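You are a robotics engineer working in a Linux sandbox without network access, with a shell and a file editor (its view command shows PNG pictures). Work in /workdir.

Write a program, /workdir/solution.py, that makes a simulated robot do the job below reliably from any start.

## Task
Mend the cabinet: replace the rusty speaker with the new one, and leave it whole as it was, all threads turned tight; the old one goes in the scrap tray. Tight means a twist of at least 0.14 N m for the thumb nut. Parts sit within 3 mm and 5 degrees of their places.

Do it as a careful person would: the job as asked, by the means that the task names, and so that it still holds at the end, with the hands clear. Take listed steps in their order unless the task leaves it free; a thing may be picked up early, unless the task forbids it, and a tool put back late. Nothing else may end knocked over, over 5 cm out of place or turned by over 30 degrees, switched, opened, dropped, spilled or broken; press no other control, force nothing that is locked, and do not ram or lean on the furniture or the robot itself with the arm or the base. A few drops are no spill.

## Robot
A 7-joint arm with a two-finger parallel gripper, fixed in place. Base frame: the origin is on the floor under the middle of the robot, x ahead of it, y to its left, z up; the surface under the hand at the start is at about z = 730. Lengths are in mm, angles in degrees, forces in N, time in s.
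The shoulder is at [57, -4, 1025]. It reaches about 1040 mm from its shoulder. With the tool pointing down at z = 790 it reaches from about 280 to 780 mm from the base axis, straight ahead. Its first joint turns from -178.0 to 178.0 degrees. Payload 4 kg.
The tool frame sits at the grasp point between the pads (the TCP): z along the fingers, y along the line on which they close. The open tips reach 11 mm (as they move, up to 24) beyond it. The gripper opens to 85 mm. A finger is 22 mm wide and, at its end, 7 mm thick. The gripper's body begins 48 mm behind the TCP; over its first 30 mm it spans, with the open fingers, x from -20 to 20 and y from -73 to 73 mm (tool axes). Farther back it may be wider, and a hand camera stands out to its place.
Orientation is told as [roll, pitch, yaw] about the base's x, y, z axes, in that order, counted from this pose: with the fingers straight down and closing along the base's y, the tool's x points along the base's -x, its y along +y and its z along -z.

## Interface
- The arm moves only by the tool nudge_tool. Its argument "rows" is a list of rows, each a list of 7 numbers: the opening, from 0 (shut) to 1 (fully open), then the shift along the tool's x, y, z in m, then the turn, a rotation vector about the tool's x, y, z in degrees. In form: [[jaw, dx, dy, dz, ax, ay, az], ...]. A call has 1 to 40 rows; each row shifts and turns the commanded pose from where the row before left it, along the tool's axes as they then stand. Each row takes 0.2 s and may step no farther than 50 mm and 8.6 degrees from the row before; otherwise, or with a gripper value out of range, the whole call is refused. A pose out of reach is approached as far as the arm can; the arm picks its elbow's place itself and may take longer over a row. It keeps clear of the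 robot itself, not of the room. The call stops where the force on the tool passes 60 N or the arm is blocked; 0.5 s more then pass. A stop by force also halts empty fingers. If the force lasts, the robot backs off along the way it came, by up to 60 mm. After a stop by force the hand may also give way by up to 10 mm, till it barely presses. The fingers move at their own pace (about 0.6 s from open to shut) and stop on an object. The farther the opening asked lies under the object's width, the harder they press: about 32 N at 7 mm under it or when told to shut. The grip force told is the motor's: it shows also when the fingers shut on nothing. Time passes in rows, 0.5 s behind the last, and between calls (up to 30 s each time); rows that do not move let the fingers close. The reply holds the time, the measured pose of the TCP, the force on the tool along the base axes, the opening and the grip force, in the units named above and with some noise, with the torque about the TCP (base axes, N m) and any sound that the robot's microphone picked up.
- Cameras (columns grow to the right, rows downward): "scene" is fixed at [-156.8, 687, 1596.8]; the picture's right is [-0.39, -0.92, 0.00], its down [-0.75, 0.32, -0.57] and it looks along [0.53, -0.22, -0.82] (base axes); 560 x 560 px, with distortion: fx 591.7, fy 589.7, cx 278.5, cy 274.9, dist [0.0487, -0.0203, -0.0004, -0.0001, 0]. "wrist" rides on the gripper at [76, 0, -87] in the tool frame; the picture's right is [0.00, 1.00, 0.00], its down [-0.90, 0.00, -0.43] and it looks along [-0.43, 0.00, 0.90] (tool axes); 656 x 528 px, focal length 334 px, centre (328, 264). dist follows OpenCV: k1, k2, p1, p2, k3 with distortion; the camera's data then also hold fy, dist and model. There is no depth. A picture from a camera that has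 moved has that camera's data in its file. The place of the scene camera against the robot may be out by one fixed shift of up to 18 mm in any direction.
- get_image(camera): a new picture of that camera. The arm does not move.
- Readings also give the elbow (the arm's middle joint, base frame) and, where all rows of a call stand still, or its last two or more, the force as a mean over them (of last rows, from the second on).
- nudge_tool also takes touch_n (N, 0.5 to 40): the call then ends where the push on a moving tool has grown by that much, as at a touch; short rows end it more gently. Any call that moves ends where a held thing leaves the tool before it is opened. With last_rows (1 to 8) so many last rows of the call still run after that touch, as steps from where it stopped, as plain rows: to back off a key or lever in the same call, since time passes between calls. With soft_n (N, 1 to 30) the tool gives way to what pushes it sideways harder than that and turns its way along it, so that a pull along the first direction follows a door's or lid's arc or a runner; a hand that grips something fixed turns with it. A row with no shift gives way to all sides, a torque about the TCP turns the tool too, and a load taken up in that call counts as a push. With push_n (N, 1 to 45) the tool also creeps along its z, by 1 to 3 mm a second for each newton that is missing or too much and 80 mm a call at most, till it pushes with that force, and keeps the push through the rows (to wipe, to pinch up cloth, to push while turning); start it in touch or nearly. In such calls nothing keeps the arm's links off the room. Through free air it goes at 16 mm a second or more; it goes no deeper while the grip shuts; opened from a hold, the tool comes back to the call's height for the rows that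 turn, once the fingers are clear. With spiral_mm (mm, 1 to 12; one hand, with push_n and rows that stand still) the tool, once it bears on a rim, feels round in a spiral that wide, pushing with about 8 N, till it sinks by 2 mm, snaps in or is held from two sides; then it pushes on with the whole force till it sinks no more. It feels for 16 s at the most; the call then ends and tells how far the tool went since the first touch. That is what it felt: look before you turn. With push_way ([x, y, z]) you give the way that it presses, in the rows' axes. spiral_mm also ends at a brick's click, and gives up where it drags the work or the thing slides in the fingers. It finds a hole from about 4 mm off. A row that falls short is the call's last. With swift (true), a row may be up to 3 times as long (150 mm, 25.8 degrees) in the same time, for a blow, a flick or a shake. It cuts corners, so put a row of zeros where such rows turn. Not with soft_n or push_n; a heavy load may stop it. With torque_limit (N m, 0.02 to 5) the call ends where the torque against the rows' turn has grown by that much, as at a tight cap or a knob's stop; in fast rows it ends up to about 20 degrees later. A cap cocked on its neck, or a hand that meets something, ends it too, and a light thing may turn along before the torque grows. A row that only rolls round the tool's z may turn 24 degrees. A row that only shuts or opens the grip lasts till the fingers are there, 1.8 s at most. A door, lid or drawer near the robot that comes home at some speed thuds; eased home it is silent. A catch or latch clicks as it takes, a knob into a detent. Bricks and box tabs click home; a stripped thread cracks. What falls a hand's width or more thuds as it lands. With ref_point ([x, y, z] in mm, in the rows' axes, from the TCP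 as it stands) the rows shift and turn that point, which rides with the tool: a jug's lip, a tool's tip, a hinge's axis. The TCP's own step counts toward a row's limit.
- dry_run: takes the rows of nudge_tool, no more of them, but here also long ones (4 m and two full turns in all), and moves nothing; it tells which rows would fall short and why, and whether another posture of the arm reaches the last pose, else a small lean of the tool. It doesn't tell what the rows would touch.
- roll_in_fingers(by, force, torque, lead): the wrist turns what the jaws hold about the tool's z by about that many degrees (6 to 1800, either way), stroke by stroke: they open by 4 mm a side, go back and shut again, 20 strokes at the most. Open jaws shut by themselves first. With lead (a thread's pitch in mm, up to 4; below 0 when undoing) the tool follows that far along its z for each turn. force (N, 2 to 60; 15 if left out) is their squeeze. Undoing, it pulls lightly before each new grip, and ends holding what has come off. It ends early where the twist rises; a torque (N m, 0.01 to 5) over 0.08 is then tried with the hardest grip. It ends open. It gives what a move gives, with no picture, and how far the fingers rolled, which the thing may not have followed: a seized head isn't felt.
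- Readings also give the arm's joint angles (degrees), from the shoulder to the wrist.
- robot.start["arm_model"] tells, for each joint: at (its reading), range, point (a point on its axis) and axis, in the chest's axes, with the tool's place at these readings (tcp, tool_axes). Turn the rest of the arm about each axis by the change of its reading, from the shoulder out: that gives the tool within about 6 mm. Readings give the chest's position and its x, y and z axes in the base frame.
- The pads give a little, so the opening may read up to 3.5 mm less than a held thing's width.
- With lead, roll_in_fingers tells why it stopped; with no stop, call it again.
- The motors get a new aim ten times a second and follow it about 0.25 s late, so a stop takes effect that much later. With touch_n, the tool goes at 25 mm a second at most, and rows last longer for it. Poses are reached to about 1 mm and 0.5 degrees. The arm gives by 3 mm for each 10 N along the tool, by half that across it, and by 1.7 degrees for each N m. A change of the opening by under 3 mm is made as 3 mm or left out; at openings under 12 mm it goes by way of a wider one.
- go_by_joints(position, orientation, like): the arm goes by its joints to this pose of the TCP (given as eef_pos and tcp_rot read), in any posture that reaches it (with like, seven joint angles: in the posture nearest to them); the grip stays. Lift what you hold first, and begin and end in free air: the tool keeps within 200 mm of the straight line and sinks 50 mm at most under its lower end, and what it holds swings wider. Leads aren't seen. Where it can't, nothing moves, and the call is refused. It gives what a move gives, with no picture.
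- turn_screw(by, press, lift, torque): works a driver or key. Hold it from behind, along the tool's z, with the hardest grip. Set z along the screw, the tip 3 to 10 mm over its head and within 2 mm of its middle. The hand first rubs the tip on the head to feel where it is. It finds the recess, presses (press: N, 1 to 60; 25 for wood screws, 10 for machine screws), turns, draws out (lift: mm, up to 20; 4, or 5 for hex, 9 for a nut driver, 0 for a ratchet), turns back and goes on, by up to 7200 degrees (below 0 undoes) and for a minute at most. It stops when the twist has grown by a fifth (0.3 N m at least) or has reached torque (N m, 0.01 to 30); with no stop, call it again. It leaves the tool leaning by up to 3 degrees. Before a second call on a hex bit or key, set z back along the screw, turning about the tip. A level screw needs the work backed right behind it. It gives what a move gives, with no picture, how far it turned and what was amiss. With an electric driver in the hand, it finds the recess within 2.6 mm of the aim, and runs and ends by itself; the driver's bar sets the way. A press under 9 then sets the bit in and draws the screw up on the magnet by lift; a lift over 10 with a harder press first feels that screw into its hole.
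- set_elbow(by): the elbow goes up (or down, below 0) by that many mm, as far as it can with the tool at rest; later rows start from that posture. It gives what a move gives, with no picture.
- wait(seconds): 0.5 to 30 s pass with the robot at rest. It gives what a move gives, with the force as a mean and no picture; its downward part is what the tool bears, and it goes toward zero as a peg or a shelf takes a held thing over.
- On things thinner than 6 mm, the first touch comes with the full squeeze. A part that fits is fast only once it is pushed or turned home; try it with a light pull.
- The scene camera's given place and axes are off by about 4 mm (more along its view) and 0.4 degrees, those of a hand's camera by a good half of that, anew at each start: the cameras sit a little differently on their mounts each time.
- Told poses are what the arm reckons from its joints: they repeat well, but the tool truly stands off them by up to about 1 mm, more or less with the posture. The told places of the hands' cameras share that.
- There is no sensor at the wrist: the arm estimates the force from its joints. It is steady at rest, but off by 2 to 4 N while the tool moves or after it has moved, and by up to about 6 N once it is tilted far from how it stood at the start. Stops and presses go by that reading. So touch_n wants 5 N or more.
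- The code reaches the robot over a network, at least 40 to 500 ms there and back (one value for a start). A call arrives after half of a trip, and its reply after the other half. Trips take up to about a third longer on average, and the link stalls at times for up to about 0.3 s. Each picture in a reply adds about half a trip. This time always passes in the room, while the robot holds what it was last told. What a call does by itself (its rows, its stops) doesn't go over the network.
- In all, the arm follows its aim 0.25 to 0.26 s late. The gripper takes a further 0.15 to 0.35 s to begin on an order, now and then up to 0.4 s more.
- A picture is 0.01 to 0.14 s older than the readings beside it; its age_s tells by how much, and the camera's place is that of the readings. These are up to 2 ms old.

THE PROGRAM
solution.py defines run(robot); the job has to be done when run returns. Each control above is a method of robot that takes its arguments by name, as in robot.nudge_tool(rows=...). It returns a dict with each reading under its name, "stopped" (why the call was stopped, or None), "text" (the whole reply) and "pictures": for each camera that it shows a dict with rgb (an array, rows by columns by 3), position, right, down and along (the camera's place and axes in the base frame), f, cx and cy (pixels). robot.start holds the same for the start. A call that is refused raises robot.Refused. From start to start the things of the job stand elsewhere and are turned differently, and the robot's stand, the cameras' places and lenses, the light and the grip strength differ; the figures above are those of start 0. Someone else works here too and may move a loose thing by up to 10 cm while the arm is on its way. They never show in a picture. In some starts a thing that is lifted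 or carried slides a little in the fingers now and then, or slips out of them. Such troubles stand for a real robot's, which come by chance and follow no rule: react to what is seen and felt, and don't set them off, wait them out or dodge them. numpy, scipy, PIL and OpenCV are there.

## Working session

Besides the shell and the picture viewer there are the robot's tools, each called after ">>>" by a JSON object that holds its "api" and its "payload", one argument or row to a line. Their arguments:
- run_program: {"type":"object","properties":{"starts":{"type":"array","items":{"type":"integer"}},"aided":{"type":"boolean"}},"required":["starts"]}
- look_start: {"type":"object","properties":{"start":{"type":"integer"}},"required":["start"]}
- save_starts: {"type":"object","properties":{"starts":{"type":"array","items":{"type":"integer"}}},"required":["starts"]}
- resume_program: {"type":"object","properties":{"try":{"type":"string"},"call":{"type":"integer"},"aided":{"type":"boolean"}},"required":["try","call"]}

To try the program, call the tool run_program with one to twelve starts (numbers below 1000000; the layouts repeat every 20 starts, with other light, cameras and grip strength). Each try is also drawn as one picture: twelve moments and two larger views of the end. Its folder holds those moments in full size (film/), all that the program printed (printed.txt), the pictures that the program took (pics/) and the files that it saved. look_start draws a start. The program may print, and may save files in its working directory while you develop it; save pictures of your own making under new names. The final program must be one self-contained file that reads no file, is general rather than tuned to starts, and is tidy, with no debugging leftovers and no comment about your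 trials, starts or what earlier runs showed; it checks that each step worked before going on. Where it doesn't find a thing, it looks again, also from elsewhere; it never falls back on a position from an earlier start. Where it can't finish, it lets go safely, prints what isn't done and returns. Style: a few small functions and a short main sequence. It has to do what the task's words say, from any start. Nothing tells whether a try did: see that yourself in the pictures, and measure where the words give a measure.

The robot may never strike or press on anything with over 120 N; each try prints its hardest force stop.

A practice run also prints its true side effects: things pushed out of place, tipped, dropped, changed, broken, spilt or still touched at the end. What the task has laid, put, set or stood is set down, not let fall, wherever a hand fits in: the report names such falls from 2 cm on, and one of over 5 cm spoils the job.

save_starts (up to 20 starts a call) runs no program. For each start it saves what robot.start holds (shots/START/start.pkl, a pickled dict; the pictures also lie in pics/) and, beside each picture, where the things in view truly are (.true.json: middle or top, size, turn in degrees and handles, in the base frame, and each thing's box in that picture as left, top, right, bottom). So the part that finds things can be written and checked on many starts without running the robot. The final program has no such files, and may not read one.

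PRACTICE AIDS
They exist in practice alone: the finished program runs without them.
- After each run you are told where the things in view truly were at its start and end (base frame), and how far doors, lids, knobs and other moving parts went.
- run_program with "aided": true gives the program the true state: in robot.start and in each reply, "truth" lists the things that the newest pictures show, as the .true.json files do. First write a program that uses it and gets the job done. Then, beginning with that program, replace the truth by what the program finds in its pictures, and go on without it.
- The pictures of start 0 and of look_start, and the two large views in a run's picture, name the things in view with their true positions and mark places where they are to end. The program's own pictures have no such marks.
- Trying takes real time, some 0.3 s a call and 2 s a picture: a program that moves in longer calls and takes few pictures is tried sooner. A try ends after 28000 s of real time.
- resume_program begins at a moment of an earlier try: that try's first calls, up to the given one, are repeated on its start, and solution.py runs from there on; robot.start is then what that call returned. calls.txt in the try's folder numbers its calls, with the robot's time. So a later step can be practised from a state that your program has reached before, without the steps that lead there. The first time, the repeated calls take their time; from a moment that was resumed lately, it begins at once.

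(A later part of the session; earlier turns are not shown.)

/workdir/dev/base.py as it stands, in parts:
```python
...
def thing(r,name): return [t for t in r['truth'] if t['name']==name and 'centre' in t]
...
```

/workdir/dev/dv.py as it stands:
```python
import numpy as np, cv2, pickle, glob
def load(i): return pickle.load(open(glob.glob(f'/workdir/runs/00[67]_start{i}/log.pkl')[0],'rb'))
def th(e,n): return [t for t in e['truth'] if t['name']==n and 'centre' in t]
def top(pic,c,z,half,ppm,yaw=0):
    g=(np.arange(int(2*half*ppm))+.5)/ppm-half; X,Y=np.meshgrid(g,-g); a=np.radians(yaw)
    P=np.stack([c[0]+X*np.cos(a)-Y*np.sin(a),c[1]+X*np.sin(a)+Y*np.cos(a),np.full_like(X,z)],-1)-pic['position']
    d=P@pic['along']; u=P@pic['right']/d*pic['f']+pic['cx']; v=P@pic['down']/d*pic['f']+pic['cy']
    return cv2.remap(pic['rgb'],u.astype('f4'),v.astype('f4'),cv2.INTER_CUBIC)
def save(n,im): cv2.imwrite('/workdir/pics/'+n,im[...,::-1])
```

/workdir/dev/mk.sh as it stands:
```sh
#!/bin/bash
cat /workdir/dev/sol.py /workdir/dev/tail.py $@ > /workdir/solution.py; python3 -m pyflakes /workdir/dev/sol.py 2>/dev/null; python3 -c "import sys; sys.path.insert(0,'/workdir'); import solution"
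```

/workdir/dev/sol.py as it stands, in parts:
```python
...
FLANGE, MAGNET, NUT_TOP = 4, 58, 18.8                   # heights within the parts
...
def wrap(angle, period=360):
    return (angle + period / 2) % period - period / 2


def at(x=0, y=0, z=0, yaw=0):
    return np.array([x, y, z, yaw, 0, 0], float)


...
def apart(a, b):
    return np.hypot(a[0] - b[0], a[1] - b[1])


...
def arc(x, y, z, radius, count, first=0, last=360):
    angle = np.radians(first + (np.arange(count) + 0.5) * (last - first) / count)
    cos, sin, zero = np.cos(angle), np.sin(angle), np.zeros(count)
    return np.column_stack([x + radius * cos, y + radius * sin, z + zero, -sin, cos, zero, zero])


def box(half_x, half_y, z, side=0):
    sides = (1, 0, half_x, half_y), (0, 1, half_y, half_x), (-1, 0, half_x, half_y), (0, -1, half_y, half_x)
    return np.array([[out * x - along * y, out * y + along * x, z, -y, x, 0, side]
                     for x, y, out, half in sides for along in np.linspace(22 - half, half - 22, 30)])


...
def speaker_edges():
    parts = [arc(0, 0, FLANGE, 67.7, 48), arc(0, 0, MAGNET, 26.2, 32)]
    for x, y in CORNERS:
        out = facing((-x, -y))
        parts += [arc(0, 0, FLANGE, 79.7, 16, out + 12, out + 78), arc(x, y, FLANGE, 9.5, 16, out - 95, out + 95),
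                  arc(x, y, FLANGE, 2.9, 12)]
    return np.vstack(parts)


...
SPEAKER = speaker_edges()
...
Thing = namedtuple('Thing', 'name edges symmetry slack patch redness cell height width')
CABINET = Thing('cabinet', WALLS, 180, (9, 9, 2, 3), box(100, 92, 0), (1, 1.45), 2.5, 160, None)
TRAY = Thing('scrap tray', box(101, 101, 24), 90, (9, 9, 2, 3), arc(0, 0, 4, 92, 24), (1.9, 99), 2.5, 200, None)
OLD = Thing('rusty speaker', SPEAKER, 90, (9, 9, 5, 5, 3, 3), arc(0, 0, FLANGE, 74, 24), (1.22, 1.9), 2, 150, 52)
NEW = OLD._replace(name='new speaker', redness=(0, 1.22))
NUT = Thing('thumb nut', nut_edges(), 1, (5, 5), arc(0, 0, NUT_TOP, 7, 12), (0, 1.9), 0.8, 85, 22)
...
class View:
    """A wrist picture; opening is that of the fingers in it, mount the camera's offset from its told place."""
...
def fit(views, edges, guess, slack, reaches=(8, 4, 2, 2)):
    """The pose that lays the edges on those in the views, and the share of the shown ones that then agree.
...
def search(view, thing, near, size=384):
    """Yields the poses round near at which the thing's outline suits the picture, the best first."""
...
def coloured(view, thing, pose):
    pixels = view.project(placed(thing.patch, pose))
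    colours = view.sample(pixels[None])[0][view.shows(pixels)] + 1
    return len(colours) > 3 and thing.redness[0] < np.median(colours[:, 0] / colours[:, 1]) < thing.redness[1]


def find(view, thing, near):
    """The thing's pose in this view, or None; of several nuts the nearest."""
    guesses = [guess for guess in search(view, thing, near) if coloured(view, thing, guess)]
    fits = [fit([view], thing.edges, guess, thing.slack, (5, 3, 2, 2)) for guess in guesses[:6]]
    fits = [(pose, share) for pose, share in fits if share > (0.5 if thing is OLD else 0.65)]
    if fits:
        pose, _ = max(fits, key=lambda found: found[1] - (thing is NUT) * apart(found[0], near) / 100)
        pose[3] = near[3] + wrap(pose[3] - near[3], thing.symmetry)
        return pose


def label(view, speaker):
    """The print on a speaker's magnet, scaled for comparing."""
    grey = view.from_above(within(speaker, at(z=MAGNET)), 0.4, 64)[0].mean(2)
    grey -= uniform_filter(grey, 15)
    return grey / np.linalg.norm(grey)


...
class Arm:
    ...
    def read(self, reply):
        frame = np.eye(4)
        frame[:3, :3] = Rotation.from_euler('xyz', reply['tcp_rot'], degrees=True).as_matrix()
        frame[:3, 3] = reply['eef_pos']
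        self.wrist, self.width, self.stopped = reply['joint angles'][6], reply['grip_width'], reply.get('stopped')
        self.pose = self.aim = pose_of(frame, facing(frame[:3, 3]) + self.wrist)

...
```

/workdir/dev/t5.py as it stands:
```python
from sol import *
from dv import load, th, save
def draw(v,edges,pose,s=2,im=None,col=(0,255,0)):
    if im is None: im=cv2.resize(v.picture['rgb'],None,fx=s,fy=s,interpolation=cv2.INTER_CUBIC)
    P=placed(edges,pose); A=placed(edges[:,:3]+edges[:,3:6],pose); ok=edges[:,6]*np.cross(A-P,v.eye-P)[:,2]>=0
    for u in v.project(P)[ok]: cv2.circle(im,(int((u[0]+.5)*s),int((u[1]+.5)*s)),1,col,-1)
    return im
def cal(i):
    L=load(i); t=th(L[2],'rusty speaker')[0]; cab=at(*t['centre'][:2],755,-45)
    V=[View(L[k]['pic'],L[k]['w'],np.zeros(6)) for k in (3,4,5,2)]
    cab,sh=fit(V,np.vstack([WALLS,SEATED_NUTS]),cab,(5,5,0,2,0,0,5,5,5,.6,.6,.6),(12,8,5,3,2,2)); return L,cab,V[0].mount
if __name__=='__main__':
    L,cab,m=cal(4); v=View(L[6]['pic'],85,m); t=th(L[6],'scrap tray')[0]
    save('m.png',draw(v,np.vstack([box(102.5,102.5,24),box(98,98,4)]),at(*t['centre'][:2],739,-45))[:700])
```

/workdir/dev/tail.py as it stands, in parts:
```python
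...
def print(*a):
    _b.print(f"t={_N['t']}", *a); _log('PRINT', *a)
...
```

View /workdir/pics/m.png

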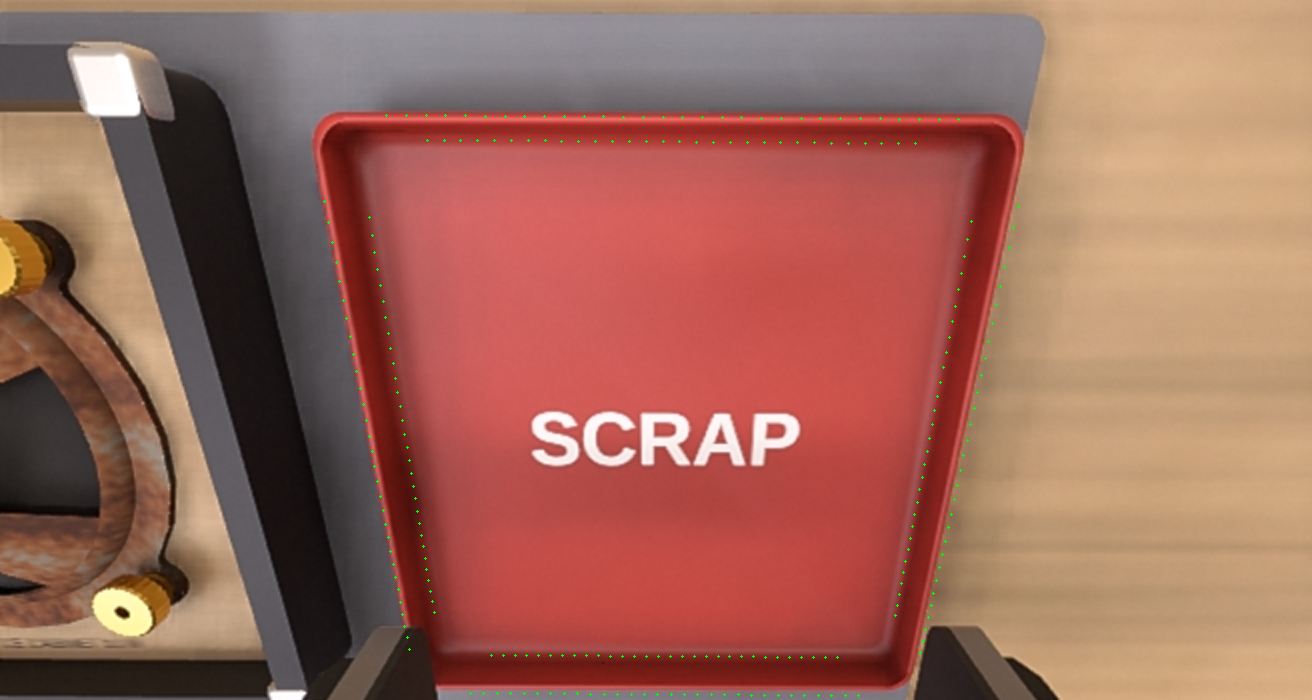

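```bash
cd /workdir/dev && python3 - <<'E'
s=open('sol.py').read()
def rep(a,b):
    global s
    assert s.count(a)==1,(s.count(a),a); s=s.replace(a,b)
rep("+ 6000)","+ 40000)")
rep("box(101, 101, 24), 90","box(102, 102, 23), 90")
rep("guess, thing.slack, (5, 3, 2, 2)) for","guess, thing.slack, (14 if thing is TRAY else 5, 3, 2, 2)) for")
rep("parts = [arc(0, 0, FLANGE, 67.7, 48), arc(0, 0, MAGNET, 26.2, 32)]","parts = [arc(0, 0, FLANGE, 67.7, 32), arc(0, 0, MAGNET, 26.2, 32)]")
rep("OLD = Thing('rusty speaker', SPEAKER, 90, (9, 9, 5, 5, 3, 3), arc(0, 0, FLANGE, 74, 24), (1.22, 1.9), 2, 150, 52)\nNEW = OLD._replace(name='new speaker', redness=(0, 1.22))",
"NEW = Thing('new speaker', SPEAKER, 90, (9, 9, 5, 5, 3, 3), arc(0, 0, FLANGE, 74, 24), (0, 1.22), 2, 150, 52)\nOLD = NEW._replace(name='rusty speaker', edges=np.vstack([SPEAKER, arc(0, 0, MAGNET, 19, 48)]), redness=(1.22, 1.9))")
open('sol.py','w').write(s)
E
cat > t6.py <<'E'
from t5 import *
np.set_printoptions(precision=1,suppress=True,linewidth=200)
def d(v,T,t,z,near=None):
    g=at(*t['centre'][:2],z,t['yaw']); p=find(v,T,g if near is None else at(*near[:2],z,t['yaw']))
    return T.name[:3]+(' NONE' if p is None else f' {apart(p,g):4.1f} {p[2]-z:4.1f} {fit([v],T.edges,p,T.slack,(2,))[1]:.2f}')
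for i in range(20):
    L,cab,m=cal(i); V=lambda k,m=m:View(L[k]['pic'],L[k]['w'],m)
    o=th(L[0],'rusty speaker')[0]; tr=th(L[0],'scrap tray')[0]; n=th(L[0],'new speaker')[0]
    print(i,'far:',d(V(0,np.zeros(6)),CABINET,o,751),d(V(0),TRAY,tr,739,cab),d(V(0),NEW,n,739,cab),d(V(0),OLD,o,755),'| near:',d(V(2),CABINET,o,755),d(V(6),TRAY,tr,739),d(V(7),NEW,n,739),d(V(2),OLD,o,755))
E
time python3 t6.py
```

```text
0 far: cab  3.5  5.2 0.93 scr  3.0 -0.4 0.99 new  1.5  0.3 0.95 rus  2.3  0.4 0.73 | near: cab  1.7 -0.2 1.00 scr  1.9 -3.7 1.00 new  0.7  0.3 0.97 rus  1.6 -0.2 0.59
1 far: cab  1.5  8.0 0.91 scr  3.6 -7.8 0.83 new  2.6  0.8 0.93 rus  1.5  0.2 0.67 | near: cab  0.7 -0.3 0.99 scr  2.0 -4.0 1.00 new  1.9  0.2 0.99 rus  0.7 -0.3 0.57
2 far: cab  2.9 -0.2 0.93 scr  2.9 -2.0 0.98 new  0.7 -0.4 0.96 rus  1.6  0.2 0.67 | near: cab  1.3 -0.1 1.00 scr  0.7 -4.5 1.00 new  1.2  0.4 0.99 rus  1.4  0.1 0.59
3 far: cab  3.5  3.9 1.00 scr  3.7 -2.4 0.97 new  2.1 -0.1 0.99 rus  2.2 -0.2 0.68 | near: cab  2.1 -0.1 1.00 scr  1.3 -4.4 1.00 new  2.3  0.2 0.98 rus  2.2 -0.0 0.59
4 far: cab  7.0  6.4 0.92 scr  2.9 -8.9 1.00 new  1.7 -0.7 0.91 rus  1.6 -0.0 0.68 | near: cab  0.7  0.0 0.99 scr  1.1 -4.3 1.00 new  1.5 -0.1 0.98 rus  0.8  0.1 0.61
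5 far: cab  1.8  6.2 0.97 scr  1.4 -2.6 0.92 new  0.8 -0.0 0.98 rus  1.5  0.6 0.69 | near: cab  1.6 -0.2 0.96 scr  2.7 -4.0 1.00 new  1.8 -0.5 0.99 rus  1.5 -0.1 0.59
6 far: cab  3.6  7.7 0.96 scr  5.0 -8.1 1.00 new  1.3 -0.1 0.94 rus  1.1  0.2 0.70 | near: cab  1.2  0.1 1.00 scr  1.3 -3.8 1.00 new  1.0  0.3 0.97 rus  1.2  0.2 0.59
7 far: cab  0.7  2.5 0.92 scr  0.7 -1.5 1.00 new  0.5  0.1 0.91 rus  0.9 -0.1 0.65 | near: cab  1.0  0.1 0.98 scr  3.2 -4.4 1.00 new  0.6  0.4 0.98 rus  0.9  0.0 0.53
8 far: cab  2.4  1.9 0.94 scr  1.5 -1.5 1.00 new  2.6  2.8 0.75 rus  1.2  0.4 0.69 | near: cab  1.6 -0.2 1.00 scr  3.9 -4.3 1.00 new  0.8  0.3 0.97 rus  1.5 -0.2 0.59
9 far: cab  2.2 -0.1 0.92 scr  3.3 -2.7 0.98 new  2.0  0.7 0.97 rus  2.0  0.7 0.68 | near: cab  1.6 -0.1 0.95 scr  0.8 -4.2 1.00 new  2.2  0.2 0.99 rus  1.7  0.0 0.59
10 far: cab  5.6  6.7 0.90 scr  3.1 -8.7 1.00 new  1.4  0.5 0.98 rus  1.4 -0.1 0.67 | near: cab  0.6 -0.3 0.97 scr  0.2 -4.0 1.00 new  1.5  0.0 0.99 rus  0.7 -0.3 0.59
11 far: cab  3.4  6.7 0.95 scr  1.7  1.1 1.00 new  1.4 -1.2 0.95 rus  0.6 -0.1 0.70 | near: cab  0.1 -0.4 1.00 scr  1.3 -3.9 1.00 new  0.6 -0.1 0.99 rus  0.2 -0.3 0.61
12 far: cab  0.1  4.5 0.88 scr  3.8 -7.9 0.99 new  1.4  0.3 0.96 rus  1.5  0.1 0.67 | near: cab  0.8 -0.2 1.00 scr  0.4 -4.3 1.00 new  1.0  0.1 1.00 rus  1.0 -0.0 0.59
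13 far: cab  3.9  2.9 0.88 scr  5.0 -7.6 1.00 new  0.7 -0.1 0.94 rus  0.9  0.6 0.68 | near: cab  1.5 -0.0 0.95 scr  3.2 -4.1 1.00 new  0.8  0.3 0.97 rus  1.4 -0.1 0.60
14 far: cab  2.5  0.5 0.93 scr  1.8 -2.2 0.98 new  2.3  1.1 0.84 rus  1.4 -0.0 0.65 | near: cab  1.2  0.0 0.98 scr  0.3 -4.4 1.00 new  1.5  0.1 0.98 rus  1.2  0.2 0.59
15 far: cab  3.3  2.5 0.93 scr  2.4 -2.0 0.95 new  1.1 -0.0 0.95 rus  0.9  0.4 0.70 | near: cab  0.9 -0.2 0.97 scr  2.7 -4.1 1.00 new  1.1  0.3 0.97 rus  1.0 -0.1 0.58
16 far: cab  3.3  2.2 0.94 scr  1.7 -3.1 0.94 new  0.5  0.2 1.00 rus  0.6  0.4 0.71 | near: cab  1.5  0.0 1.00 scr  2.4 -4.1 1.00 new  1.1  0.2 0.97 rus  1.4  0.2 0.59
17 far: cab  2.1  4.9 0.97 scr  2.7 -1.4 1.00 new  0.5 -0.2 0.91 rus  1.4 -0.4 0.68 | near: cab  1.0 -0.1 1.00 scr  1.3 -4.3 1.00 new  0.9  0.5 0.89 rus  1.0 -0.2 0.57
18 far: cab  4.2  3.9 0.96 scr  5.3 -8.0 1.00 new  1.1 -0.5 0.95 rus  0.7  0.2 0.65 | near: cab  1.0 -0.1 1.00 scr 12.9 -3.9 0.99 new  1.2 -0.0 0.98 rus  0.9  0.0 0.60
19 far: cab  4.9  6.6 0.93 scr  3.2 -2.7 0.97 new  1.9  0.6 0.93 rus  2.0  0.5 0.68 | near: cab  1.4 -0.0 0.98 scr  0.7 -4.0 1.00 new  1.7  0.1 1.00 rus  1.5  0.0 0.60
real	2m56.064s
user	2m49.820s
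sys	0m12.368s
```

```bash
cd /workdir/dev && python3 - <<'E'
s=open('sol.py').read()
def rep(a,b):
    global s
    assert s.count(a)==1,(s.count(a),a); s=s.replace(a,b)
rep("box(102, 102, 23), 90, (9, 9, 2, 3)","box(100.2, 100.2, 23), 90, (9, 9, 0, 3)")
open('sol.py','w').write(s)
E
cat > t7.py <<'E'
from t5 import *
np.set_printoptions(precision=1,suppress=True,linewidth=200)
for i in range(20):
    L,cab,m=cal(i); tr=th(L[0],'scrap tray')[0]; g=at(*tr['centre'][:2],739,-45); out=[]
    for k in (0,6):
        v=View(L[k]['pic'],L[k]['w'],m)
        G=[x for x in search(v,TRAY,g) if coloured(v,TRAY,x)][:4]
        out.append(' '.join('%4.1f/%.2f'%(apart(p,g),s) for p,s in [fit([v],TRAY.edges,x,TRAY.slack,(14,3,2,2)) for x in G]))
    print(i,' | '.join(out))
E
time python3 t7.py; ./mk.sh
```

```text
0  3.7/0.74 53.5/0.60  3.7/0.74  3.7/0.74 |  1.4/1.00 17.1/0.72 25.3/0.72 10.4/0.77
1  3.4/0.83 52.2/0.66  3.4/0.83 52.2/0.66 |  1.2/1.00 16.4/0.72 12.9/0.75  1.0/0.78
2  1.8/0.87 50.3/0.64  1.8/0.87 50.3/0.64 |  1.3/1.00  1.3/1.00 26.5/0.73 23.6/0.72
3  1.7/0.82 50.1/0.67  1.7/0.82 50.1/0.68 |  1.9/1.00  1.9/1.00 22.5/0.72 12.9/0.72
4 52.8/0.69  4.4/1.00  4.4/1.00 52.8/0.69 |  1.6/1.00 18.1/0.72 11.0/0.70 25.1/0.72
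5  3.0/0.87 52.0/0.70  3.0/0.87 52.0/0.70 |  1.3/1.00 15.4/0.72 11.5/0.70 24.1/0.72
6 50.8/0.69  1.3/1.00 50.8/0.69 10.6/0.98 |  0.6/1.00 17.0/0.73 11.8/0.69 23.3/0.72
7  2.6/0.84 50.7/0.65  2.6/0.84 50.7/0.65 |  1.7/0.99 14.9/0.72 11.6/0.76 24.1/0.72
8  2.1/0.88 50.1/0.65  2.1/0.88 41.2/0.70 |  2.6/1.00 14.2/0.72 13.2/0.75 23.3/0.72
9  4.1/0.88 52.5/0.66  4.1/0.88 52.5/0.66 |  2.0/1.00 18.7/0.73 11.2/0.70  2.0/1.00
10 52.2/0.65  3.7/1.00  3.7/0.94 52.2/0.65 |  1.1/1.00 17.5/0.75 11.8/0.70 24.0/0.72
11 52.5/0.63  3.0/0.77  3.0/0.77 52.5/0.63 |  0.1/1.00  0.1/1.00 11.7/0.73 23.9/0.72
12 50.7/0.68  2.4/0.99  2.4/0.99 50.7/0.68 |  1.1/1.00 17.6/0.72 12.0/0.69 23.7/0.72
13 50.3/0.72  1.6/1.00  1.6/1.00 41.8/0.77 |  1.7/1.00 15.0/0.72  8.6/0.73 24.0/0.72
14  2.2/0.89 51.0/0.66  2.2/0.89 42.1/0.73 |  1.2/1.00 17.8/0.72 11.2/0.68  2.5/0.76
15  0.9/0.84 50.1/0.65  0.9/0.84 50.1/0.66 |  1.7/1.00 15.9/0.73 12.9/0.74  7.6/0.77
16  2.4/0.89 51.6/0.66  2.4/0.89 51.6/0.66 |  1.4/1.00 15.7/0.73 12.6/0.72 22.9/0.72
17  2.2/0.83 50.6/0.67  2.2/0.83 50.6/0.67 |  0.8/1.00 16.6/0.72 12.0/0.71 23.7/0.72
18 51.2/0.70  2.4/1.00  2.4/1.00 51.2/0.70 |  1.9/1.00 13.7/0.99 10.0/0.75 11.0/0.69
19  2.4/0.92 50.9/0.68  2.4/0.92 50.9/0.68 |  1.2/1.00 17.6/0.72  8.4/0.77 23.3/0.72
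real	0m41.100s
user	0m46.178s
sys	0m1.120s
```

```bash
cd /workdir/dev && python3 - <<'E'
s=open('sol.py').read()
a=s.index("def find(view"); b=s.index("def label(")
s=s[:a]+'''def find(view, thing, near):
    """The thing's pose in this view, or None; of several nuts the nearest."""
    best, most = None, -np.inf
    for rank, guess in enumerate([g for g in search(view, thing, near) if coloured(view, thing, g)][:6]):
        pose, share = fit([view], thing.edges, guess, thing.slack, (14 if thing is TRAY else 5, 3, 2, 2))
        pose[3] = near[3] + wrap(pose[3] - near[3], thing.symmetry)
        worth = share - 0.02 * rank - (thing is NUT) * apart(pose, near) / 100
        if share > (0.48 if thing is OLD else 0.65) and worth > most:
            best, most = pose, worth
    return best


'''+s[b:]
open('sol.py','w').write(s)
E
./mk.sh
```

```text
(no output)
```

>>> {"api": "run_program", "payload": {
  "starts": [0,3,17,9],
  "aided": true
}}

```text
start 0: the program ran to its end; ended at 645 s after 326 calls; force stops 0; side effects: none; picture: runs/012_start0/film.png
truly, at the start (base frame, mm): new speaker middle [122.0, 547.0, 768.0], turned 49.0 degrees; thumb nut middle [293.0, 448.0, 768.0], turned -45.0 degrees; thumb nut middle [378.0, 533.0, 768.0], turned -45.0 degrees; thumb nut middle [378.0, 363.0, 768.0], turned -45.0 degrees; thumb nut middle [462.0, 448.0, 768.0], turned -45.0 degrees; rusty speaker middle [378.0, 448.0, 784.0], turned -45.0 degrees; scrap tray top [556.0, 263.0, 743.0], turned 135.0 degrees; scrap tray middle [556.0, 263.0, 751.0], turned -45.0 degrees
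truly, at the end (base frame, mm): new speaker middle [123.0, 546.0, 768.0], turned 49.0 degrees; thumb nut middle [249.0, 364.0, 748.0], turned -100.0 degrees; thumb nut middle [215.0, 395.0, 748.0], turned -89.0 degrees; thumb nut middle [297.0, 313.0, 748.0], turned -102.0 degrees; thumb nut middle [336.0, 276.0, 748.0], turned -77.0 degrees; rusty speaker middle [377.0, 448.0, 784.0], turned -45.0 degrees; scrap tray top [556.0, 263.0, 743.0], turned 135.0 degrees; speaker cabinet front middle [378.0, 448.0, 759.0], turned -45.0 degrees; grey job board middle [349.0, 420.0, 734.0], turned -45.0 degrees; scrap tray middle [556.0, 263.0, 751.0], turned -45.0 degrees; leaflet middle [637.0, 688.0, 863.0], turned -60.0 degrees
t=534.5 Trying again: the fingers have missed the rusty speaker.
t=558.1 Trying again: the fingers have missed the rusty speaker.
t=583.6 Trying again: the fingers have missed the rusty speaker.
t=612.9 Trying again: the fingers have missed the rusty speaker.
t=641.2 Stopped: the fingers have missed the rusty speaker. Not done: scrap the rusty speaker, fit the new one, put the nuts on, tighten them.

start 3: the program ran to its end; ended at 755 s after 318 calls; force stops 0; side effects: none; picture: runs/012_start3/film.png
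truly, at the start (base frame, mm): new speaker middle [197.0, 619.0, 768.0], turned -125.0 degrees; thumb nut middle [363.0, 519.0, 768.0], turned -45.0 degrees; thumb nut middle [448.0, 604.0, 768.0], turned -45.0 degrees; thumb nut middle [448.0, 434.0, 768.0], turned -45.0 degrees; thumb nut middle [533.0, 519.0, 768.0], turned -45.0 degrees; rusty speaker middle [448.0, 519.0, 784.0], turned -45.0 degrees; scrap tray top [626.0, 334.0, 743.0], turned 135.0 degrees
truly, at the end (base frame, mm): new speaker middle [199.0, 619.0, 768.0], turned -125.0 degrees; thumb nut middle [319.0, 436.0, 748.0], turned -90.0 degrees; thumb nut middle [283.0, 472.0, 748.0], turned -62.0 degrees; thumb nut middle [367.0, 386.0, 748.0], turned -87.0 degrees; thumb nut middle [403.0, 351.0, 748.0], turned -58.0 degrees; rusty speaker middle [450.0, 519.0, 784.0], turned -45.0 degrees; scrap tray top [628.0, 334.0, 743.0], turned 135.0 degrees; speaker cabinet front middle [450.0, 519.0, 759.0], turned -45.0 degrees; grey job board middle [421.0, 491.0, 734.0], turned -45.0 degrees; leaflet middle [681.0, 670.0, 863.0], turned -40.0 degrees; scrap tray middle [628.0, 334.0, 751.0], turned -45.0 degrees
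t=623.1 Trying again: the fingers have missed the rusty speaker.
t=652.9 Trying again: the fingers have missed the rusty speaker.
t=682.0 Trying again: the fingers have missed the rusty speaker.
t=714.0 Trying again: the fingers have missed the rusty speaker.
t=750.1 Stopped: the fingers have missed the rusty speaker. Not done: scrap the rusty speaker, fit the new one, put the nuts on, tighten them.

start 17: the program ran to its end; ended at 735 s after 339 calls; force stops 0; side effects: none; picture: runs/012_start17/film.png
truly, at the start (base frame, mm): new speaker middle [235.0, 742.0, 768.0], turned -121.0 degrees; thumb nut middle [363.0, 519.0, 768.0], turned -45.0 degrees; thumb nut middle [448.0, 604.0, 768.0], turned -45.0 degrees; thumb nut middle [448.0, 434.0, 768.0], turned -45.0 degrees; thumb nut middle [533.0, 519.0, 768.0], turned -45.0 degrees; rusty speaker middle [448.0, 519.0, 784.0], turned -45.0 degrees; scrap tray top [626.0, 334.0, 743.0], turned 135.0 degrees
truly, at the end (base frame, mm): new speaker middle [235.0, 742.0, 768.0], turned -121.0 degrees; thumb nut middle [318.0, 435.0, 748.0], turned -90.0 degrees; thumb nut middle [285.0, 468.0, 748.0], turned -65.0 degrees; thumb nut middle [367.0, 384.0, 748.0], turned -96.0 degrees; thumb nut middle [406.0, 348.0, 748.0], turned -61.0 degrees; rusty speaker middle [449.0, 519.0, 784.0], turned -45.0 degrees; scrap tray top [627.0, 333.0, 743.0], turned 135.0 degrees; speaker cabinet front middle [449.0, 519.0, 759.0], turned -45.0 degrees; grey job board middle [420.0, 490.0, 734.0], turned -45.0 degrees; scrap tray middle [627.0, 333.0, 751.0], turned -45.0 degrees; leaflet middle [715.0, 704.0, 863.0], turned -38.0 degrees
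t=596.1 Trying again: the fingers have missed the rusty speaker.
t=629.5 Trying again: the fingers have missed the rusty speaker.
t=663.1 Trying again: the fingers have missed the rusty speaker.
t=695.5 Trying again: the fingers have missed the rusty speaker.
t=730.3 Stopped: the fingers have missed the rusty speaker. Not done: scrap the rusty speaker, fit the new one, put the nuts on, tighten them.

start 9: the program ran to its end; ended at 657 s after 309 calls; force stops 0; side effects: none; picture: runs/012_start9/film.png
truly, at the start (base frame, mm): new speaker middle [264.0, 512.0, 768.0], turned 46.0 degrees; thumb nut middle [363.0, 378.0, 768.0], turned -45.0 degrees; thumb nut middle [448.0, 462.0, 768.0], turned -45.0 degrees; thumb nut middle [448.0, 293.0, 768.0], turned -45.0 degrees; thumb nut middle [533.0, 378.0, 768.0], turned -45.0 degrees; rusty speaker middle [448.0, 378.0, 784.0], turned -45.0 degrees; scrap tray top [626.0, 192.0, 743.0], turned 135.0 degrees; grey job board middle [420.0, 349.0, 734.0], turned -45.0 degrees; speaker cabinet front middle [448.0, 378.0, 759.0], turned -45.0 degrees
truly, at the end (base frame, mm): new speaker middle [265.0, 512.0, 768.0], turned 46.0 degrees; thumb nut middle [322.0, 294.0, 748.0], turned -97.0 degrees; thumb nut middle [288.0, 323.0, 748.0], turned -87.0 degrees; thumb nut middle [369.0, 243.0, 748.0], turned -87.0 degrees; thumb nut middle [468.0, 282.0, 764.0], turned 28.0 degrees; rusty speaker middle [450.0, 377.0, 784.0], turned -45.0 degrees; scrap tray top [627.0, 192.0, 743.0], turned 135.0 degrees; speaker cabinet front middle [450.0, 377.0, 759.0], turned -45.0 degrees; grey job board middle [421.0, 349.0, 734.0], turned -45.0 degrees; scrap tray middle [627.0, 192.0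, 751.0], turned -45.0 degrees; leaflet middle [688.0, 606.0, 863.0], turned -43.0 degrees
t=551.4 Trying again: the thumb nut has slipped out of the fingers.
t=580.5 Trying again: the fingers have lost a nut that they were turning.
t=605.7 Trying again: there is no nut on a stud that should have one.
t=627.8 Trying again: there is no nut on a stud that should have one.
t=652.4 Stopped: there is no nut on a stud that should have one. Not done: take the nuts off, scrap the rusty speaker, fit the new one, put the nuts on, tighten them.
```

```bash
cd /workdir/runs; cut -c1-230 012_start0/dbg.txt | sed 's/PIC\([0-9]*\) \([^ ]*\) .*/PIC\1 \2/' | sed -n 1,85p
```

```text
#1 [5] t=8.3 survey n=0 p=[409.5, 466.9, 1070.5] r=[-0.1, 0.0, -131.1] F=[0.4, -2.6, 1.8] Mz=-0.15 w=85.3 g=0.1 j=[58, 40, 13, 44, -9, 96, 0]
#2 [7] t=9.0 survey/scout/travel n=1 p=[409.3, 467.0, 1071.7] r=[-0.1, 0.1, -131.1] F=[0.4, -2.6, 1.6] Mz=-0.13 w=85.3 g=0.0 j=[58, 40, 13, 44, -9, 96, 0]
#3 PIC1 survey/scout/look
   find cabinet [376.27 451.02 756.42 -45.06   0.     0.  ] share 0.97
#4 [14] t=12.6 calibrate/locate/travel n=4 p=[357.5, 428.0, 935.9] r=[0.2, 0.0, -130.3] F=[0.8, -1.8, -0.4] Mz=-0.22 w=85.3 g=0.1 j=[63, 34, 13, 81, -8, 66, 1]
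#5 [14] t=13.4 calibrate/locate/travel n=1 p=[357.6, 427.8, 916.9] r=[0.2, -0.2, -129.9] F=[1.9, -1.3, 3.1] Mz=-0.19 w=85.3 g=0.0 j=[63, 35, 13, 82, -8, 64, 2]
#6 PIC2 calibrate/locate/look
   find cabinet [376.53 450.32 756.4  -45.1    0.     0.  ] share 0.98
#7 [19] t=16.8 calibrate n=1 p=[357.5, 428.0, 917.1] r=[0.2, -0.1, -129.8] F=[2.0, -1.2, 2.9] Mz=-0.18 w=22.3 g=0.1 j=[63, 35, 13, 82, -8, 64, 2]
#8 [19] t=17.6 calibrate/travel n=1 p=[357.2, 428.0, 934.8] r=[0.2, -0.1, -129.9] F=[0.8, -0.7, 0.3] Mz=-0.42 w=22.3 g=0.0 j=[63, 34, 13, 81, -8, 66, 1]
#9 [20] t=18.3 calibrate/travel n=1 p=[376.3, 449.9, 934.9] r=[0.2, -0.1, -135.1] F=[0.7, -0.7, 1.5] Mz=-0.18 w=22.3 g=0.0 j=[62, 38, 14, 74, -9, 70, -3]
#10 [20] t=19.3 calibrate/travel n=2 p=[377.2, 450.8, 869.0] r=[0.2, 0.0, -135.0] F=[0.8, -0.7, 0.3] Mz=-0.2 w=22.3 g=0.0 j=[62, 42, 13, 79, -10, 60, -3]
#11 [22] t=20.9 calibrate/lower n=5 p=[376.3, 450.6, 849.8] r=[0.2, 0.0, -135.0] F=[0.6, -0.9, 0.9] Mz=-0.04 w=22.3 g=0.1 j=[62, 43, 12, 80, -10, 57, -2]
#12 [29] t=25.1 calibrate/lower n=24 p=[376.5, 451.1, 836.6] r=[0.1, 0.0, -135.0] F=[1.7, -0.2, 2.3] Mz=-0.07 w=22.3 g=0.0 j=[62, 44, 12, 81, -10, 56, -2] stopped in row 18: the force on the tool changed by as much as was asked; t
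#13 [32] t=26.6 calibrate n=2 p=[376.5, 449.9, 868.8] r=[-0.3, 0.1, -135.4] F=[0.7, 0.1, 1.2] Mz=-0.01 w=85.3 g=0.0 j=[61, 42, 12, 80, -10, 60, -3]
#14 [33] t=29.6 calibrate/travel n=12 p=[401.2, 428.4, 899.0] r=[0.1, 0.0, -39.9] F=[-0.1, -1.8, -0.4] Mz=-0.04 w=85.3 g=0.1 j=[44, 40, -12, 77, 9, 64, 82]
#15 [34] t=30.4 calibrate/travel n=1 p=[401.5, 428.9, 899.5] r=[0.2, 0.0, -40.0] F=[1.2, -1.7, 1.0] Mz=-0.2 w=85.3 g=0.0 j=[44, 40, -12, 77, 9, 64, 82]
#16 PIC3 calibrate/look
#17 [36] t=33.5 calibrate/travel n=12 p=[350.4, 418.5, 855.9] r=[-0.4, -0.2, -130.2] F=[1.6, -0.3, 0.9] Mz=-0.26 w=85.3 g=0.2 j=[61, 38, 10, 89, -8, 53, 2]
#18 [37] t=34.2 calibrate/travel n=1 p=[350.3, 418.7, 854.8] r=[0.1, 0.0, -130.0] F=[0.5, 0.0, 1.9] Mz=0.04 w=85.3 g=0.1 j=[62, 38, 10, 90, -8, 53, 1]
#19 PIC4 calibrate/look
#20 [39] t=37.3 calibrate/travel n=12 p=[351.8, 471.2, 899.3] r=[-0.3, 0.1, 140.0] F=[1.9, -1.4, 1.6] Mz=-0.15 w=85.3 g=0.0 j=[76, 43, 34, 77, -24, 67, -80]
#21 [41] t=38.1 calibrate/travel n=1 p=[351.6, 471.4, 899.2] r=[-0.2, 0.1, 140.2] F=[1.7, -1.5, 1.8] Mz=-0.25 w=85.3 g=0.1 j=[76, 43, 34, 77, -24, 67, -80]
#22 PIC5 calibrate/look
#23 [43] t=41.2 calibrate/travel n=12 p=[355.4, 425.1, 899.4] r=[0.0, -0.1, -129.8] F=[0.4, -0.7, 0.6] Mz=-0.03 w=85.3 g=0.1 j=[63, 36, 13, 85, -8, 61, 2]
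#24 [43] t=42.0 calibrate/travel n=1 p=[355.3, 425.3, 899.4] r=[0.0, -0.1, -130.0] F=[0.4, -0.7, 0.5] Mz=-0.04 w=85.3 g=0.1 j=[63, 36, 13, 84, -9, 61, 2]
#25 PIC6 calibrate/look
   fit calibrate 552 [376.88 449.15 754.6  -43.17   0.     0.  ] d [ 0.36 -1.18  0.    1.94  0.    0.  ] share 0.93 [-0.98 -1.1   1.77 -0.16  0.95 -1.7 ]
#26 [45] t=43.6 remove_nut/unscrew/over_nut n=1 p=[355.2, 425.3, 899.3] r=[0.0, -0.1, -130.0] F=[0.3, -0.8, 0.4] Mz=-0.04 w=32.4 g=0.1 j=[63, 36, 13, 84, -9, 61, 2]
#27 [46] t=44.8 remove_nut/unscrew/over_nut/travel n=3 p=[372.5, 357.8, 848.9] r=[-0.3, 0.1, -136.1] F=[0.4, -0.5, 1.5] Mz=-0.41 w=32.4 g=0.0 j=[57, 35, 13, 98, -10, 48, 4]
#28 [47] t=45.5 remove_nut/unscrew/over_nut/travel n=1 p=[372.7, 357.0, 827.8] r=[-0.1, -0.1, -136.1] F=[2.4, -0.8, 2.4] Mz=0.02 w=32.4 g=0.1 j=[57, 37, 12, 98, -11, 46, 5]
#29 PIC7 remove_nut/unscrew/over_nut/look
   fit check_cabinet 600 [374.92 448.34 754.6  -43.15   0.     0.  ] d [-1.96 -0.8   0.    0.02  0.    0.  ] share 0.62 
   fit over_nut 48 [377.66 363.53 759.42 -43.15   0.     0.  ] d [0.   0.   0.82 0.   0.   0.  ] share 0.73 
   fit over_nut 48 [377.47 363.24 758.6    0.     0.     0.  ] d [-0.19 -0.29  0.    0.    0.    0.  ] share 0.79 
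#30 [48] t=46.6 remove_nut/unscrew/grip_round/settle n=1 p=[377.5, 363.6, 812.2] r=[-0.1, -0.1, -136.1] F=[1.3, -2.5, 2.6] Mz=-0.18 w=32.4 g=0.0 j=[56, 40, 12, 98, -11, 44, 5]
#31 [49] t=47.4 remove_nut/unscrew/grip_round/settle n=1 p=[377.3, 363.4, 812.6] r=[-0.1, 0.0, -136.1] F=[1.2, -2.5, 2.5] Mz=-0.19 w=32.4 g=0.1 j=[56, 39, 12, 98, -11, 44, 5]
#32 [50] t=49.1 remove_nut/unscrew/grip_round/lower n=6 p=[377.6, 363.1, 791.7] r=[-0.1, 0.0, -136.1] F=[1.1, -1.3, 2.7] Mz=-0.01 w=32.4 g=0.1 j=[56, 42, 11, 98, -12, 41, 5]
#33 [51] t=49.9 remove_nut/unscrew/grip_round/lower n=1 p=[377.6, 363.2, 791.9] r=[-0.1, 0.0, -136.1] F=[1.0, -1.4, 2.7] Mz=-0.01 w=32.4 g=0.0 j=[56, 42, 11, 98, -12, 41, 5]
#34 [53] t=52.8 remove_nut/unscrew/stroke n=8 p=[377.8, 363.9, 791.6] r=[-0.1, 0.1, 74.4] F=[-0.2, -0.1, 1.1] Mz=-0.28 w=32.4 g=0.0 j=[88, 62, 72, 100, -64, 70, -103]
#35 [65] t=57.9 remove_nut/unscrew/stroke n=14 p=[376.7, 363.6, 792.2] r=[0.0, -0.2, 2.9] F=[-0.8, 1.3, -2.5] Mz=-0.24 w=22.0 g=31.4 j=[17, 57, -57, 97, 56, 59, 89]
#36 [70] t=62.4 remove_nut/unscrew/stroke n=11 p=[378.0, 363.8, 793.2] r=[-0.1, 0.2, 129.3] F=[0.6, -0.6, 2.7] Mz=-0.23 w=32.0 g=0.1 j=[84, 55, 61, 99, -55, 60, -54]
#37 [82] t=67.6 remove_nut/unscrew/stroke n=14 p=[377.3, 363.1, 793.7] r=[-0.1, 0.1, 57.6] F=[-1.2, 0.3, 1.0] Mz=-0.35 w=21.6 g=31.0 j=[15, 59, -62, 97, 59, 62, 142]
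#38 [87] t=72.6 remove_nut/unscrew/stroke n=13 p=[377.7, 363.7, 794.1] r=[0.0, 0.0, 131.8] F=[0.3, -1.4, 0.7] Mz=-0.16 w=31.7 g=0.0 j=[85, 56, 63, 100, -57, 62, -50]
#39 [100] t=77.7 remove_nut/unscrew/stroke n=14 p=[377.5, 363.4, 794.3] r=[-0.2, -0.1, 59.7] F=[-0.4, 0.5, 2.5] Mz=-0.05 w=21.6 g=30.7 j=[14, 61, -65, 97, 62, 65, 142]
#40 [104] t=82.7 remove_nut/unscrew/stroke n=13 p=[377.6, 363.4, 795.3] r=[-0.1, 0.1, 133.6] F=[1.3, -2.3, 1.1] Mz=-0.35 w=31.7 g=0.1 j=[85, 57, 64, 100, -57, 63, -48]
#41 [115] t=87.8 remove_nut/unscrew/stroke n=14 p=[377.3, 363.4, 795.2] r=[-0.1, 0.0, 61.9] F=[-0.4, -0.2, -2.7] Mz=-0.16 w=21.6 g=30.9 j=[12, 65, -71, 96, 66, 70, 142]
#42 [120] t=92.7 remove_nut/unscrew/stroke n=13 p=[377.1, 363.5, 796.4] r=[-0.1, -0.1, 135.8] F=[1.3, -0.3, 0.2] Mz=-0.36 w=31.7 g=0.1 j=[80, 50, 52, 99, -47, 55, -53]
#43 [131] t=97.8 remove_nut/unscrew/stroke n=14 p=[377.6, 363.6, 795.9] r=[-0.1, -0.3, 64.5] F=[0.2, 1.3, 0.7] Mz=-0.25 w=21.6 g=31.1 j=[11, 69, -77, 97, 70, 75, 142]
#44 [136] t=102.9 remove_nut/unscrew/stroke n=13 p=[377.4, 362.9, 796.4] r=[0.1, 0.1, 138.3] F=[0.8, -2.6, 1.1] Mz=-0.09 w=31.7 g=0.1 j=[82, 52, 56, 99, -51, 58, -48]
#45 [147] t=108.0 remove_nut/unscrew/stroke n=14 p=[377.4, 363.4, 796.6] r=[0.0, 0.0, 66.4] F=[-0.8, 0.8, -2.6] Mz=-0.11 w=22.0 g=31.3 j=[12, 67, -74, 96, 68, 73, 145]
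#46 [151] t=109.0 remove_nut/unscrew/comes_free n=2 p=[377.3, 363.4, 796.6] r=[0.0, 0.0, 66.4] F=[0.0, 1.1, -10.9] Mz=-0.11 w=22.0 g=31.3 j=[12, 67, -74, 96, 68, 73, 145]
#47 [153] t=109.8 remove_nut/unscrew/comes_free n=1 p=[377.3, 363.4, 796.6] r=[0.0, 0.1, 66.4] F=[-0.9, -0.8, -4.1] Mz=-0.11 w=22.0 g=31.4 j=[12, 67, -74, 96, 68, 73, 145]
#48 [158] t=115.3 remove_nut/unscrew/stroke n=14 p=[377.3, 363.6, 797.5] r=[-0.3, 0.0, 137.3] F=[1.1, -0.6, 1.1] Mz=-0.14 w=32.0 g=0.0 j=[83, 53, 58, 100, -53, 59, -47]
#49 [172] t=120.4 remove_nut/unscrew/stroke n=14 p=[377.4, 363.3, 798.2] r=[-0.2, 0.0, 65.6] F=[1.6, -2.2, 0.8] Mz=-0.28 w=21.2 g=31.3 j=[11, 70, -77, 96, 70, 76, 143]
#50 [174] t=121.4 remove_nut/unscrew/comes_free n=2 p=[377.4, 363.3, 798.2] r=[-0.1, 0.1, 65.4] F=[1.9, -1.7, -6.8] Mz=-0.24 w=21.2 g=31.3 j=[11, 69, -77, 96, 70, 76, 143]
#51 [177] t=122.2 remove_nut/unscrew/comes_free n=1 p=[377.4, 363.3, 798.2] r=[-0.1, 0.1, 65.4] F=[1.1, -3.6, -0.2] Mz=-0.23 w=21.2 g=31.7 j=[11, 69, -77, 96, 70, 76, 143]
#52 [182] t=127.1 remove_nut/unscrew/stroke n=13 p=[377.9, 363.5, 797.8] r=[0.2, 0.2, 138.7] F=[0.5, -0.8, 2.3] Mz=-0.09 w=32.4 g=0.2 j=[86, 57, 65, 99, -58, 64, -43]
#53 [194] t=132.2 remove_nut/unscrew/stroke n=14 p=[377.8, 362.9, 798.7] r=[0.0, -0.2, 66.9] F=[-0.3, -0.4, 1.4] Mz=-0.21 w=22.0 g=31.5 j=[11, 69, -76, 96, 70, 75, 145]
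#54 [197] t=133.2 remove_nut/unscrew/comes_free n=2 p=[377.7, 362.8, 801.7] r=[0.0, -0.1, 66.7] F=[1.8, -0.6, 0.5] Mz=-0.13 w=22.0 g=31.5 j=[11, 68, -76, 96, 69, 75, 145]
#55 [199] t=133.9 remove_nut/unscrew/comes_free n=1 p=[377.5, 362.9, 798.3] r=[0.0, -0.1, 66.7] F=[1.7, -1.0, 1.0] Mz=-0.05 w=22.0 g=31.1 j=[11, 69, -76, 96, 70, 75, 144]
#56 [201] t=134.7 remove_nut/unscrew n=1 p=[377.5, 362.9, 798.2] r=[0.0, -0.1, 66.7] F=[1.8, -1.2, 1.1] Mz=-0.04 w=22.0 g=31.2 j=[11, 69, -76, 96, 70, 75, 144]
#57 [202] t=135.5 remove_nut/set_down/carry/travel n=1 p=[377.5, 362.9, 825.1] r=[0.0, -0.1, 66.6] F=[0.3, -0.9, 0.4] Mz=-0.15 w=22.0 g=30.6 j=[11, 66, -78, 95, 67, 77, 146]
#58 [210] t=141.1 remove_nut/set_down/carry/travel n=25 p=[296.5, 313.8, 825.1] r=[-0.1, 0.0, -133.3] F=[2.7, 0.1, 1.9] Mz=-0.17 w=22.0 g=31.6 j=[26, 36, -39, 113, 34, 42, -39]
#59 [211] t=141.8 remove_nut/set_down/carry/travel n=1 p=[295.8, 313.2, 804.1] r=[-0.1, 0.0, -133.2] F=[1.2, -2.5, 1.5] Mz=-0.22 w=22.0 g=30.9 j=[27, 38, -37, 115, 36, 39, -41]
#60 [213] t=143.8 remove_nut/set_down/lower n=7 p=[296.5, 313.2, 779.6] r=[-0.1, 0.0, -133.2] F=[0.7, -1.6, 1.5] Mz=-0.25 w=22.0 g=30.7 j=[30, 41, -33, 116, 39, 35, -43]
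#61 [218] t=146.5 remove_nut/set_down/lower n=13 p=[296.6, 313.4, 773.6] r=[-0.1, 0.0, -133.2] F=[-0.1, -1.5, 3.1] Mz=0.03 w=22.0 g=31.1 j=[30, 42, -32, 116, 40, 34, -43] stopped in row 11: the force on the tool changed by as much
#62 [219] t=147.6 remove_nut/set_down/release n=1 p=[296.6, 313.4, 773.6] r=[-0.1, 0.0, -133.2] F=[0.0, -1.6, 2.8] Mz=0.04 w=32.8 g=0.1 j=[30, 42, -32, 116, 40, 34, -43]
#63 [220] t=149.4 remove_nut/set_down/release n=6 p=[296.1, 313.1, 848.3] r=[-0.1, 0.1, -133.2] F=[1.5, -1.3, 0.0] Mz=-0.11 w=32.8 g=0.0 j=[24, 34, -41, 112, 30, 45, -36]
#64 [222] t=150.4 remove_nut/locate/travel n=2 p=[267.1, 281.0, 848.9] r=[-0.1, 0.2, -133.2] F=[0.0, -0.8, 0.7] Mz=-0.13 w=32.8 g=0.1 j=[23, 29, -41, 120, 30, 41, -37]
#65 [223] t=151.1 remove_nut/locate/travel n=1 p=[266.3, 281.7, 823.7] r=[-0.1, -0.1, -133.2] F=[0.3, -1.5, 2.0] Mz=-0.27 w=32.8 g=0.0 j=[26, 32, -38, 121, 33, 37, -40]
#66 PIC8 remove_nut/locate/look
   find thumb nut [ 295.72  313.96  738.6  -133.      0.      0.  ] share 1.00
#67 [225] t=152.4 remove_nut/unscrew/over_nut n=1 p=[266.4, 281.5, 823.6] r=[-0.1, 0.0, -133.2] F=[0.2, -1.0, 2.2] Mz=-0.27 w=32.8 g=0.1 j=[26, 32, -38, 122, 33, 37, -40]
#68 [226] t=153.2 remove_nut/unscrew/over_nut/travel n=1 p=[266.8, 282.0, 849.4] r=[-0.1, 0.2, -133.2] F=[1.6, -1.7, 0.3] Mz=-0.21 w=32.8 g=0.1 j=[22, 30, -42, 120, 30, 41, -38]
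#69 [227] t=155.3 remove_nut/unscrew/over_nut/travel n=7 p=[366.7, 524.7, 846.8] r=[0.0, -0.3, -125.0] F=[2.1, -2.0, 1.2] Mz=-0.04 w=32.8 g=0.0 j=[43, 56, -38, 64, 33, 70, -24]
#70 [227] t=156.1 remove_nut/unscrew/over_nut/travel n=1 p=[366.6, 524.9, 827.7] r=[0.0, -0.2, -125.0] F=[1.0, -0.4, 1.0] Mz=-0.14 w=32.8 g=0.0 j=[43, 58, -37, 65, 34, 68, -25]
#71 PIC9 remove_nut/unscrew/over_nut/look
   fit check_cabinet 600 [380.15 448.78 754.6  -43.06   0.     0.  ] d [5.23 0.44 0.   0.08 0.   0.  ] share 0.57 
   fit over_nut 48 [377.29 533.58 758.89 -43.06   0.     0.  ] d [0.   0.   0.29 0.   0.   0.  ] share 0.67 
   fit over_nut 48 [377.48 533.27 758.6    0.     0.     0.  ] d [ 0.19 -0.31  0.    0.    0.    0.  ] share 0.85 
#72 [230] t=157.2 remove_nut/unscrew/grip_round/settle n=1 p=[378.6, 533.2, 811.0] r=[0.0, -0.2, -125.1] F=[1.5, 0.7, 1.6] Mz=-0.1 w=32.8 g=0.0 j=[44, 60, -36, 62, 34, 68, -24]
#73 [230] t=158.0 remove_nut/unscrew/grip_round/settle n=1 p=[378.0, 532.9, 810.2] r=[0.0, -0.2, -125.5] F=[0.4, -1.0, 0.8] Mz=-0.14 w=32.8 g=0.1 j=[44, 60, -36, 62, 34, 68, -24]
#74 [232] t=158.7 remove_nut/unscrew/grip_round/settle n=1 p=[378.0, 533.0, 811.6] r=[0.0, -0.2, -125.5] F=[0.4, 0.0, 0.7] Mz=-0.26 w=32.8 g=0.0 j=[44, 60, -36, 62, 34, 68, -24]
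#75 [232] t=159.5 remove_nut/unscrew/grip_round/settle n=1 p=[377.1, 533.3, 811.5] r=[0.0, -0.2, -125.5] F=[0.8, -0.1, 0.1] Mz=-0.28 w=32.8 g=0.1 j=[44, 60, -36, 62, 34, 68, -24]
```

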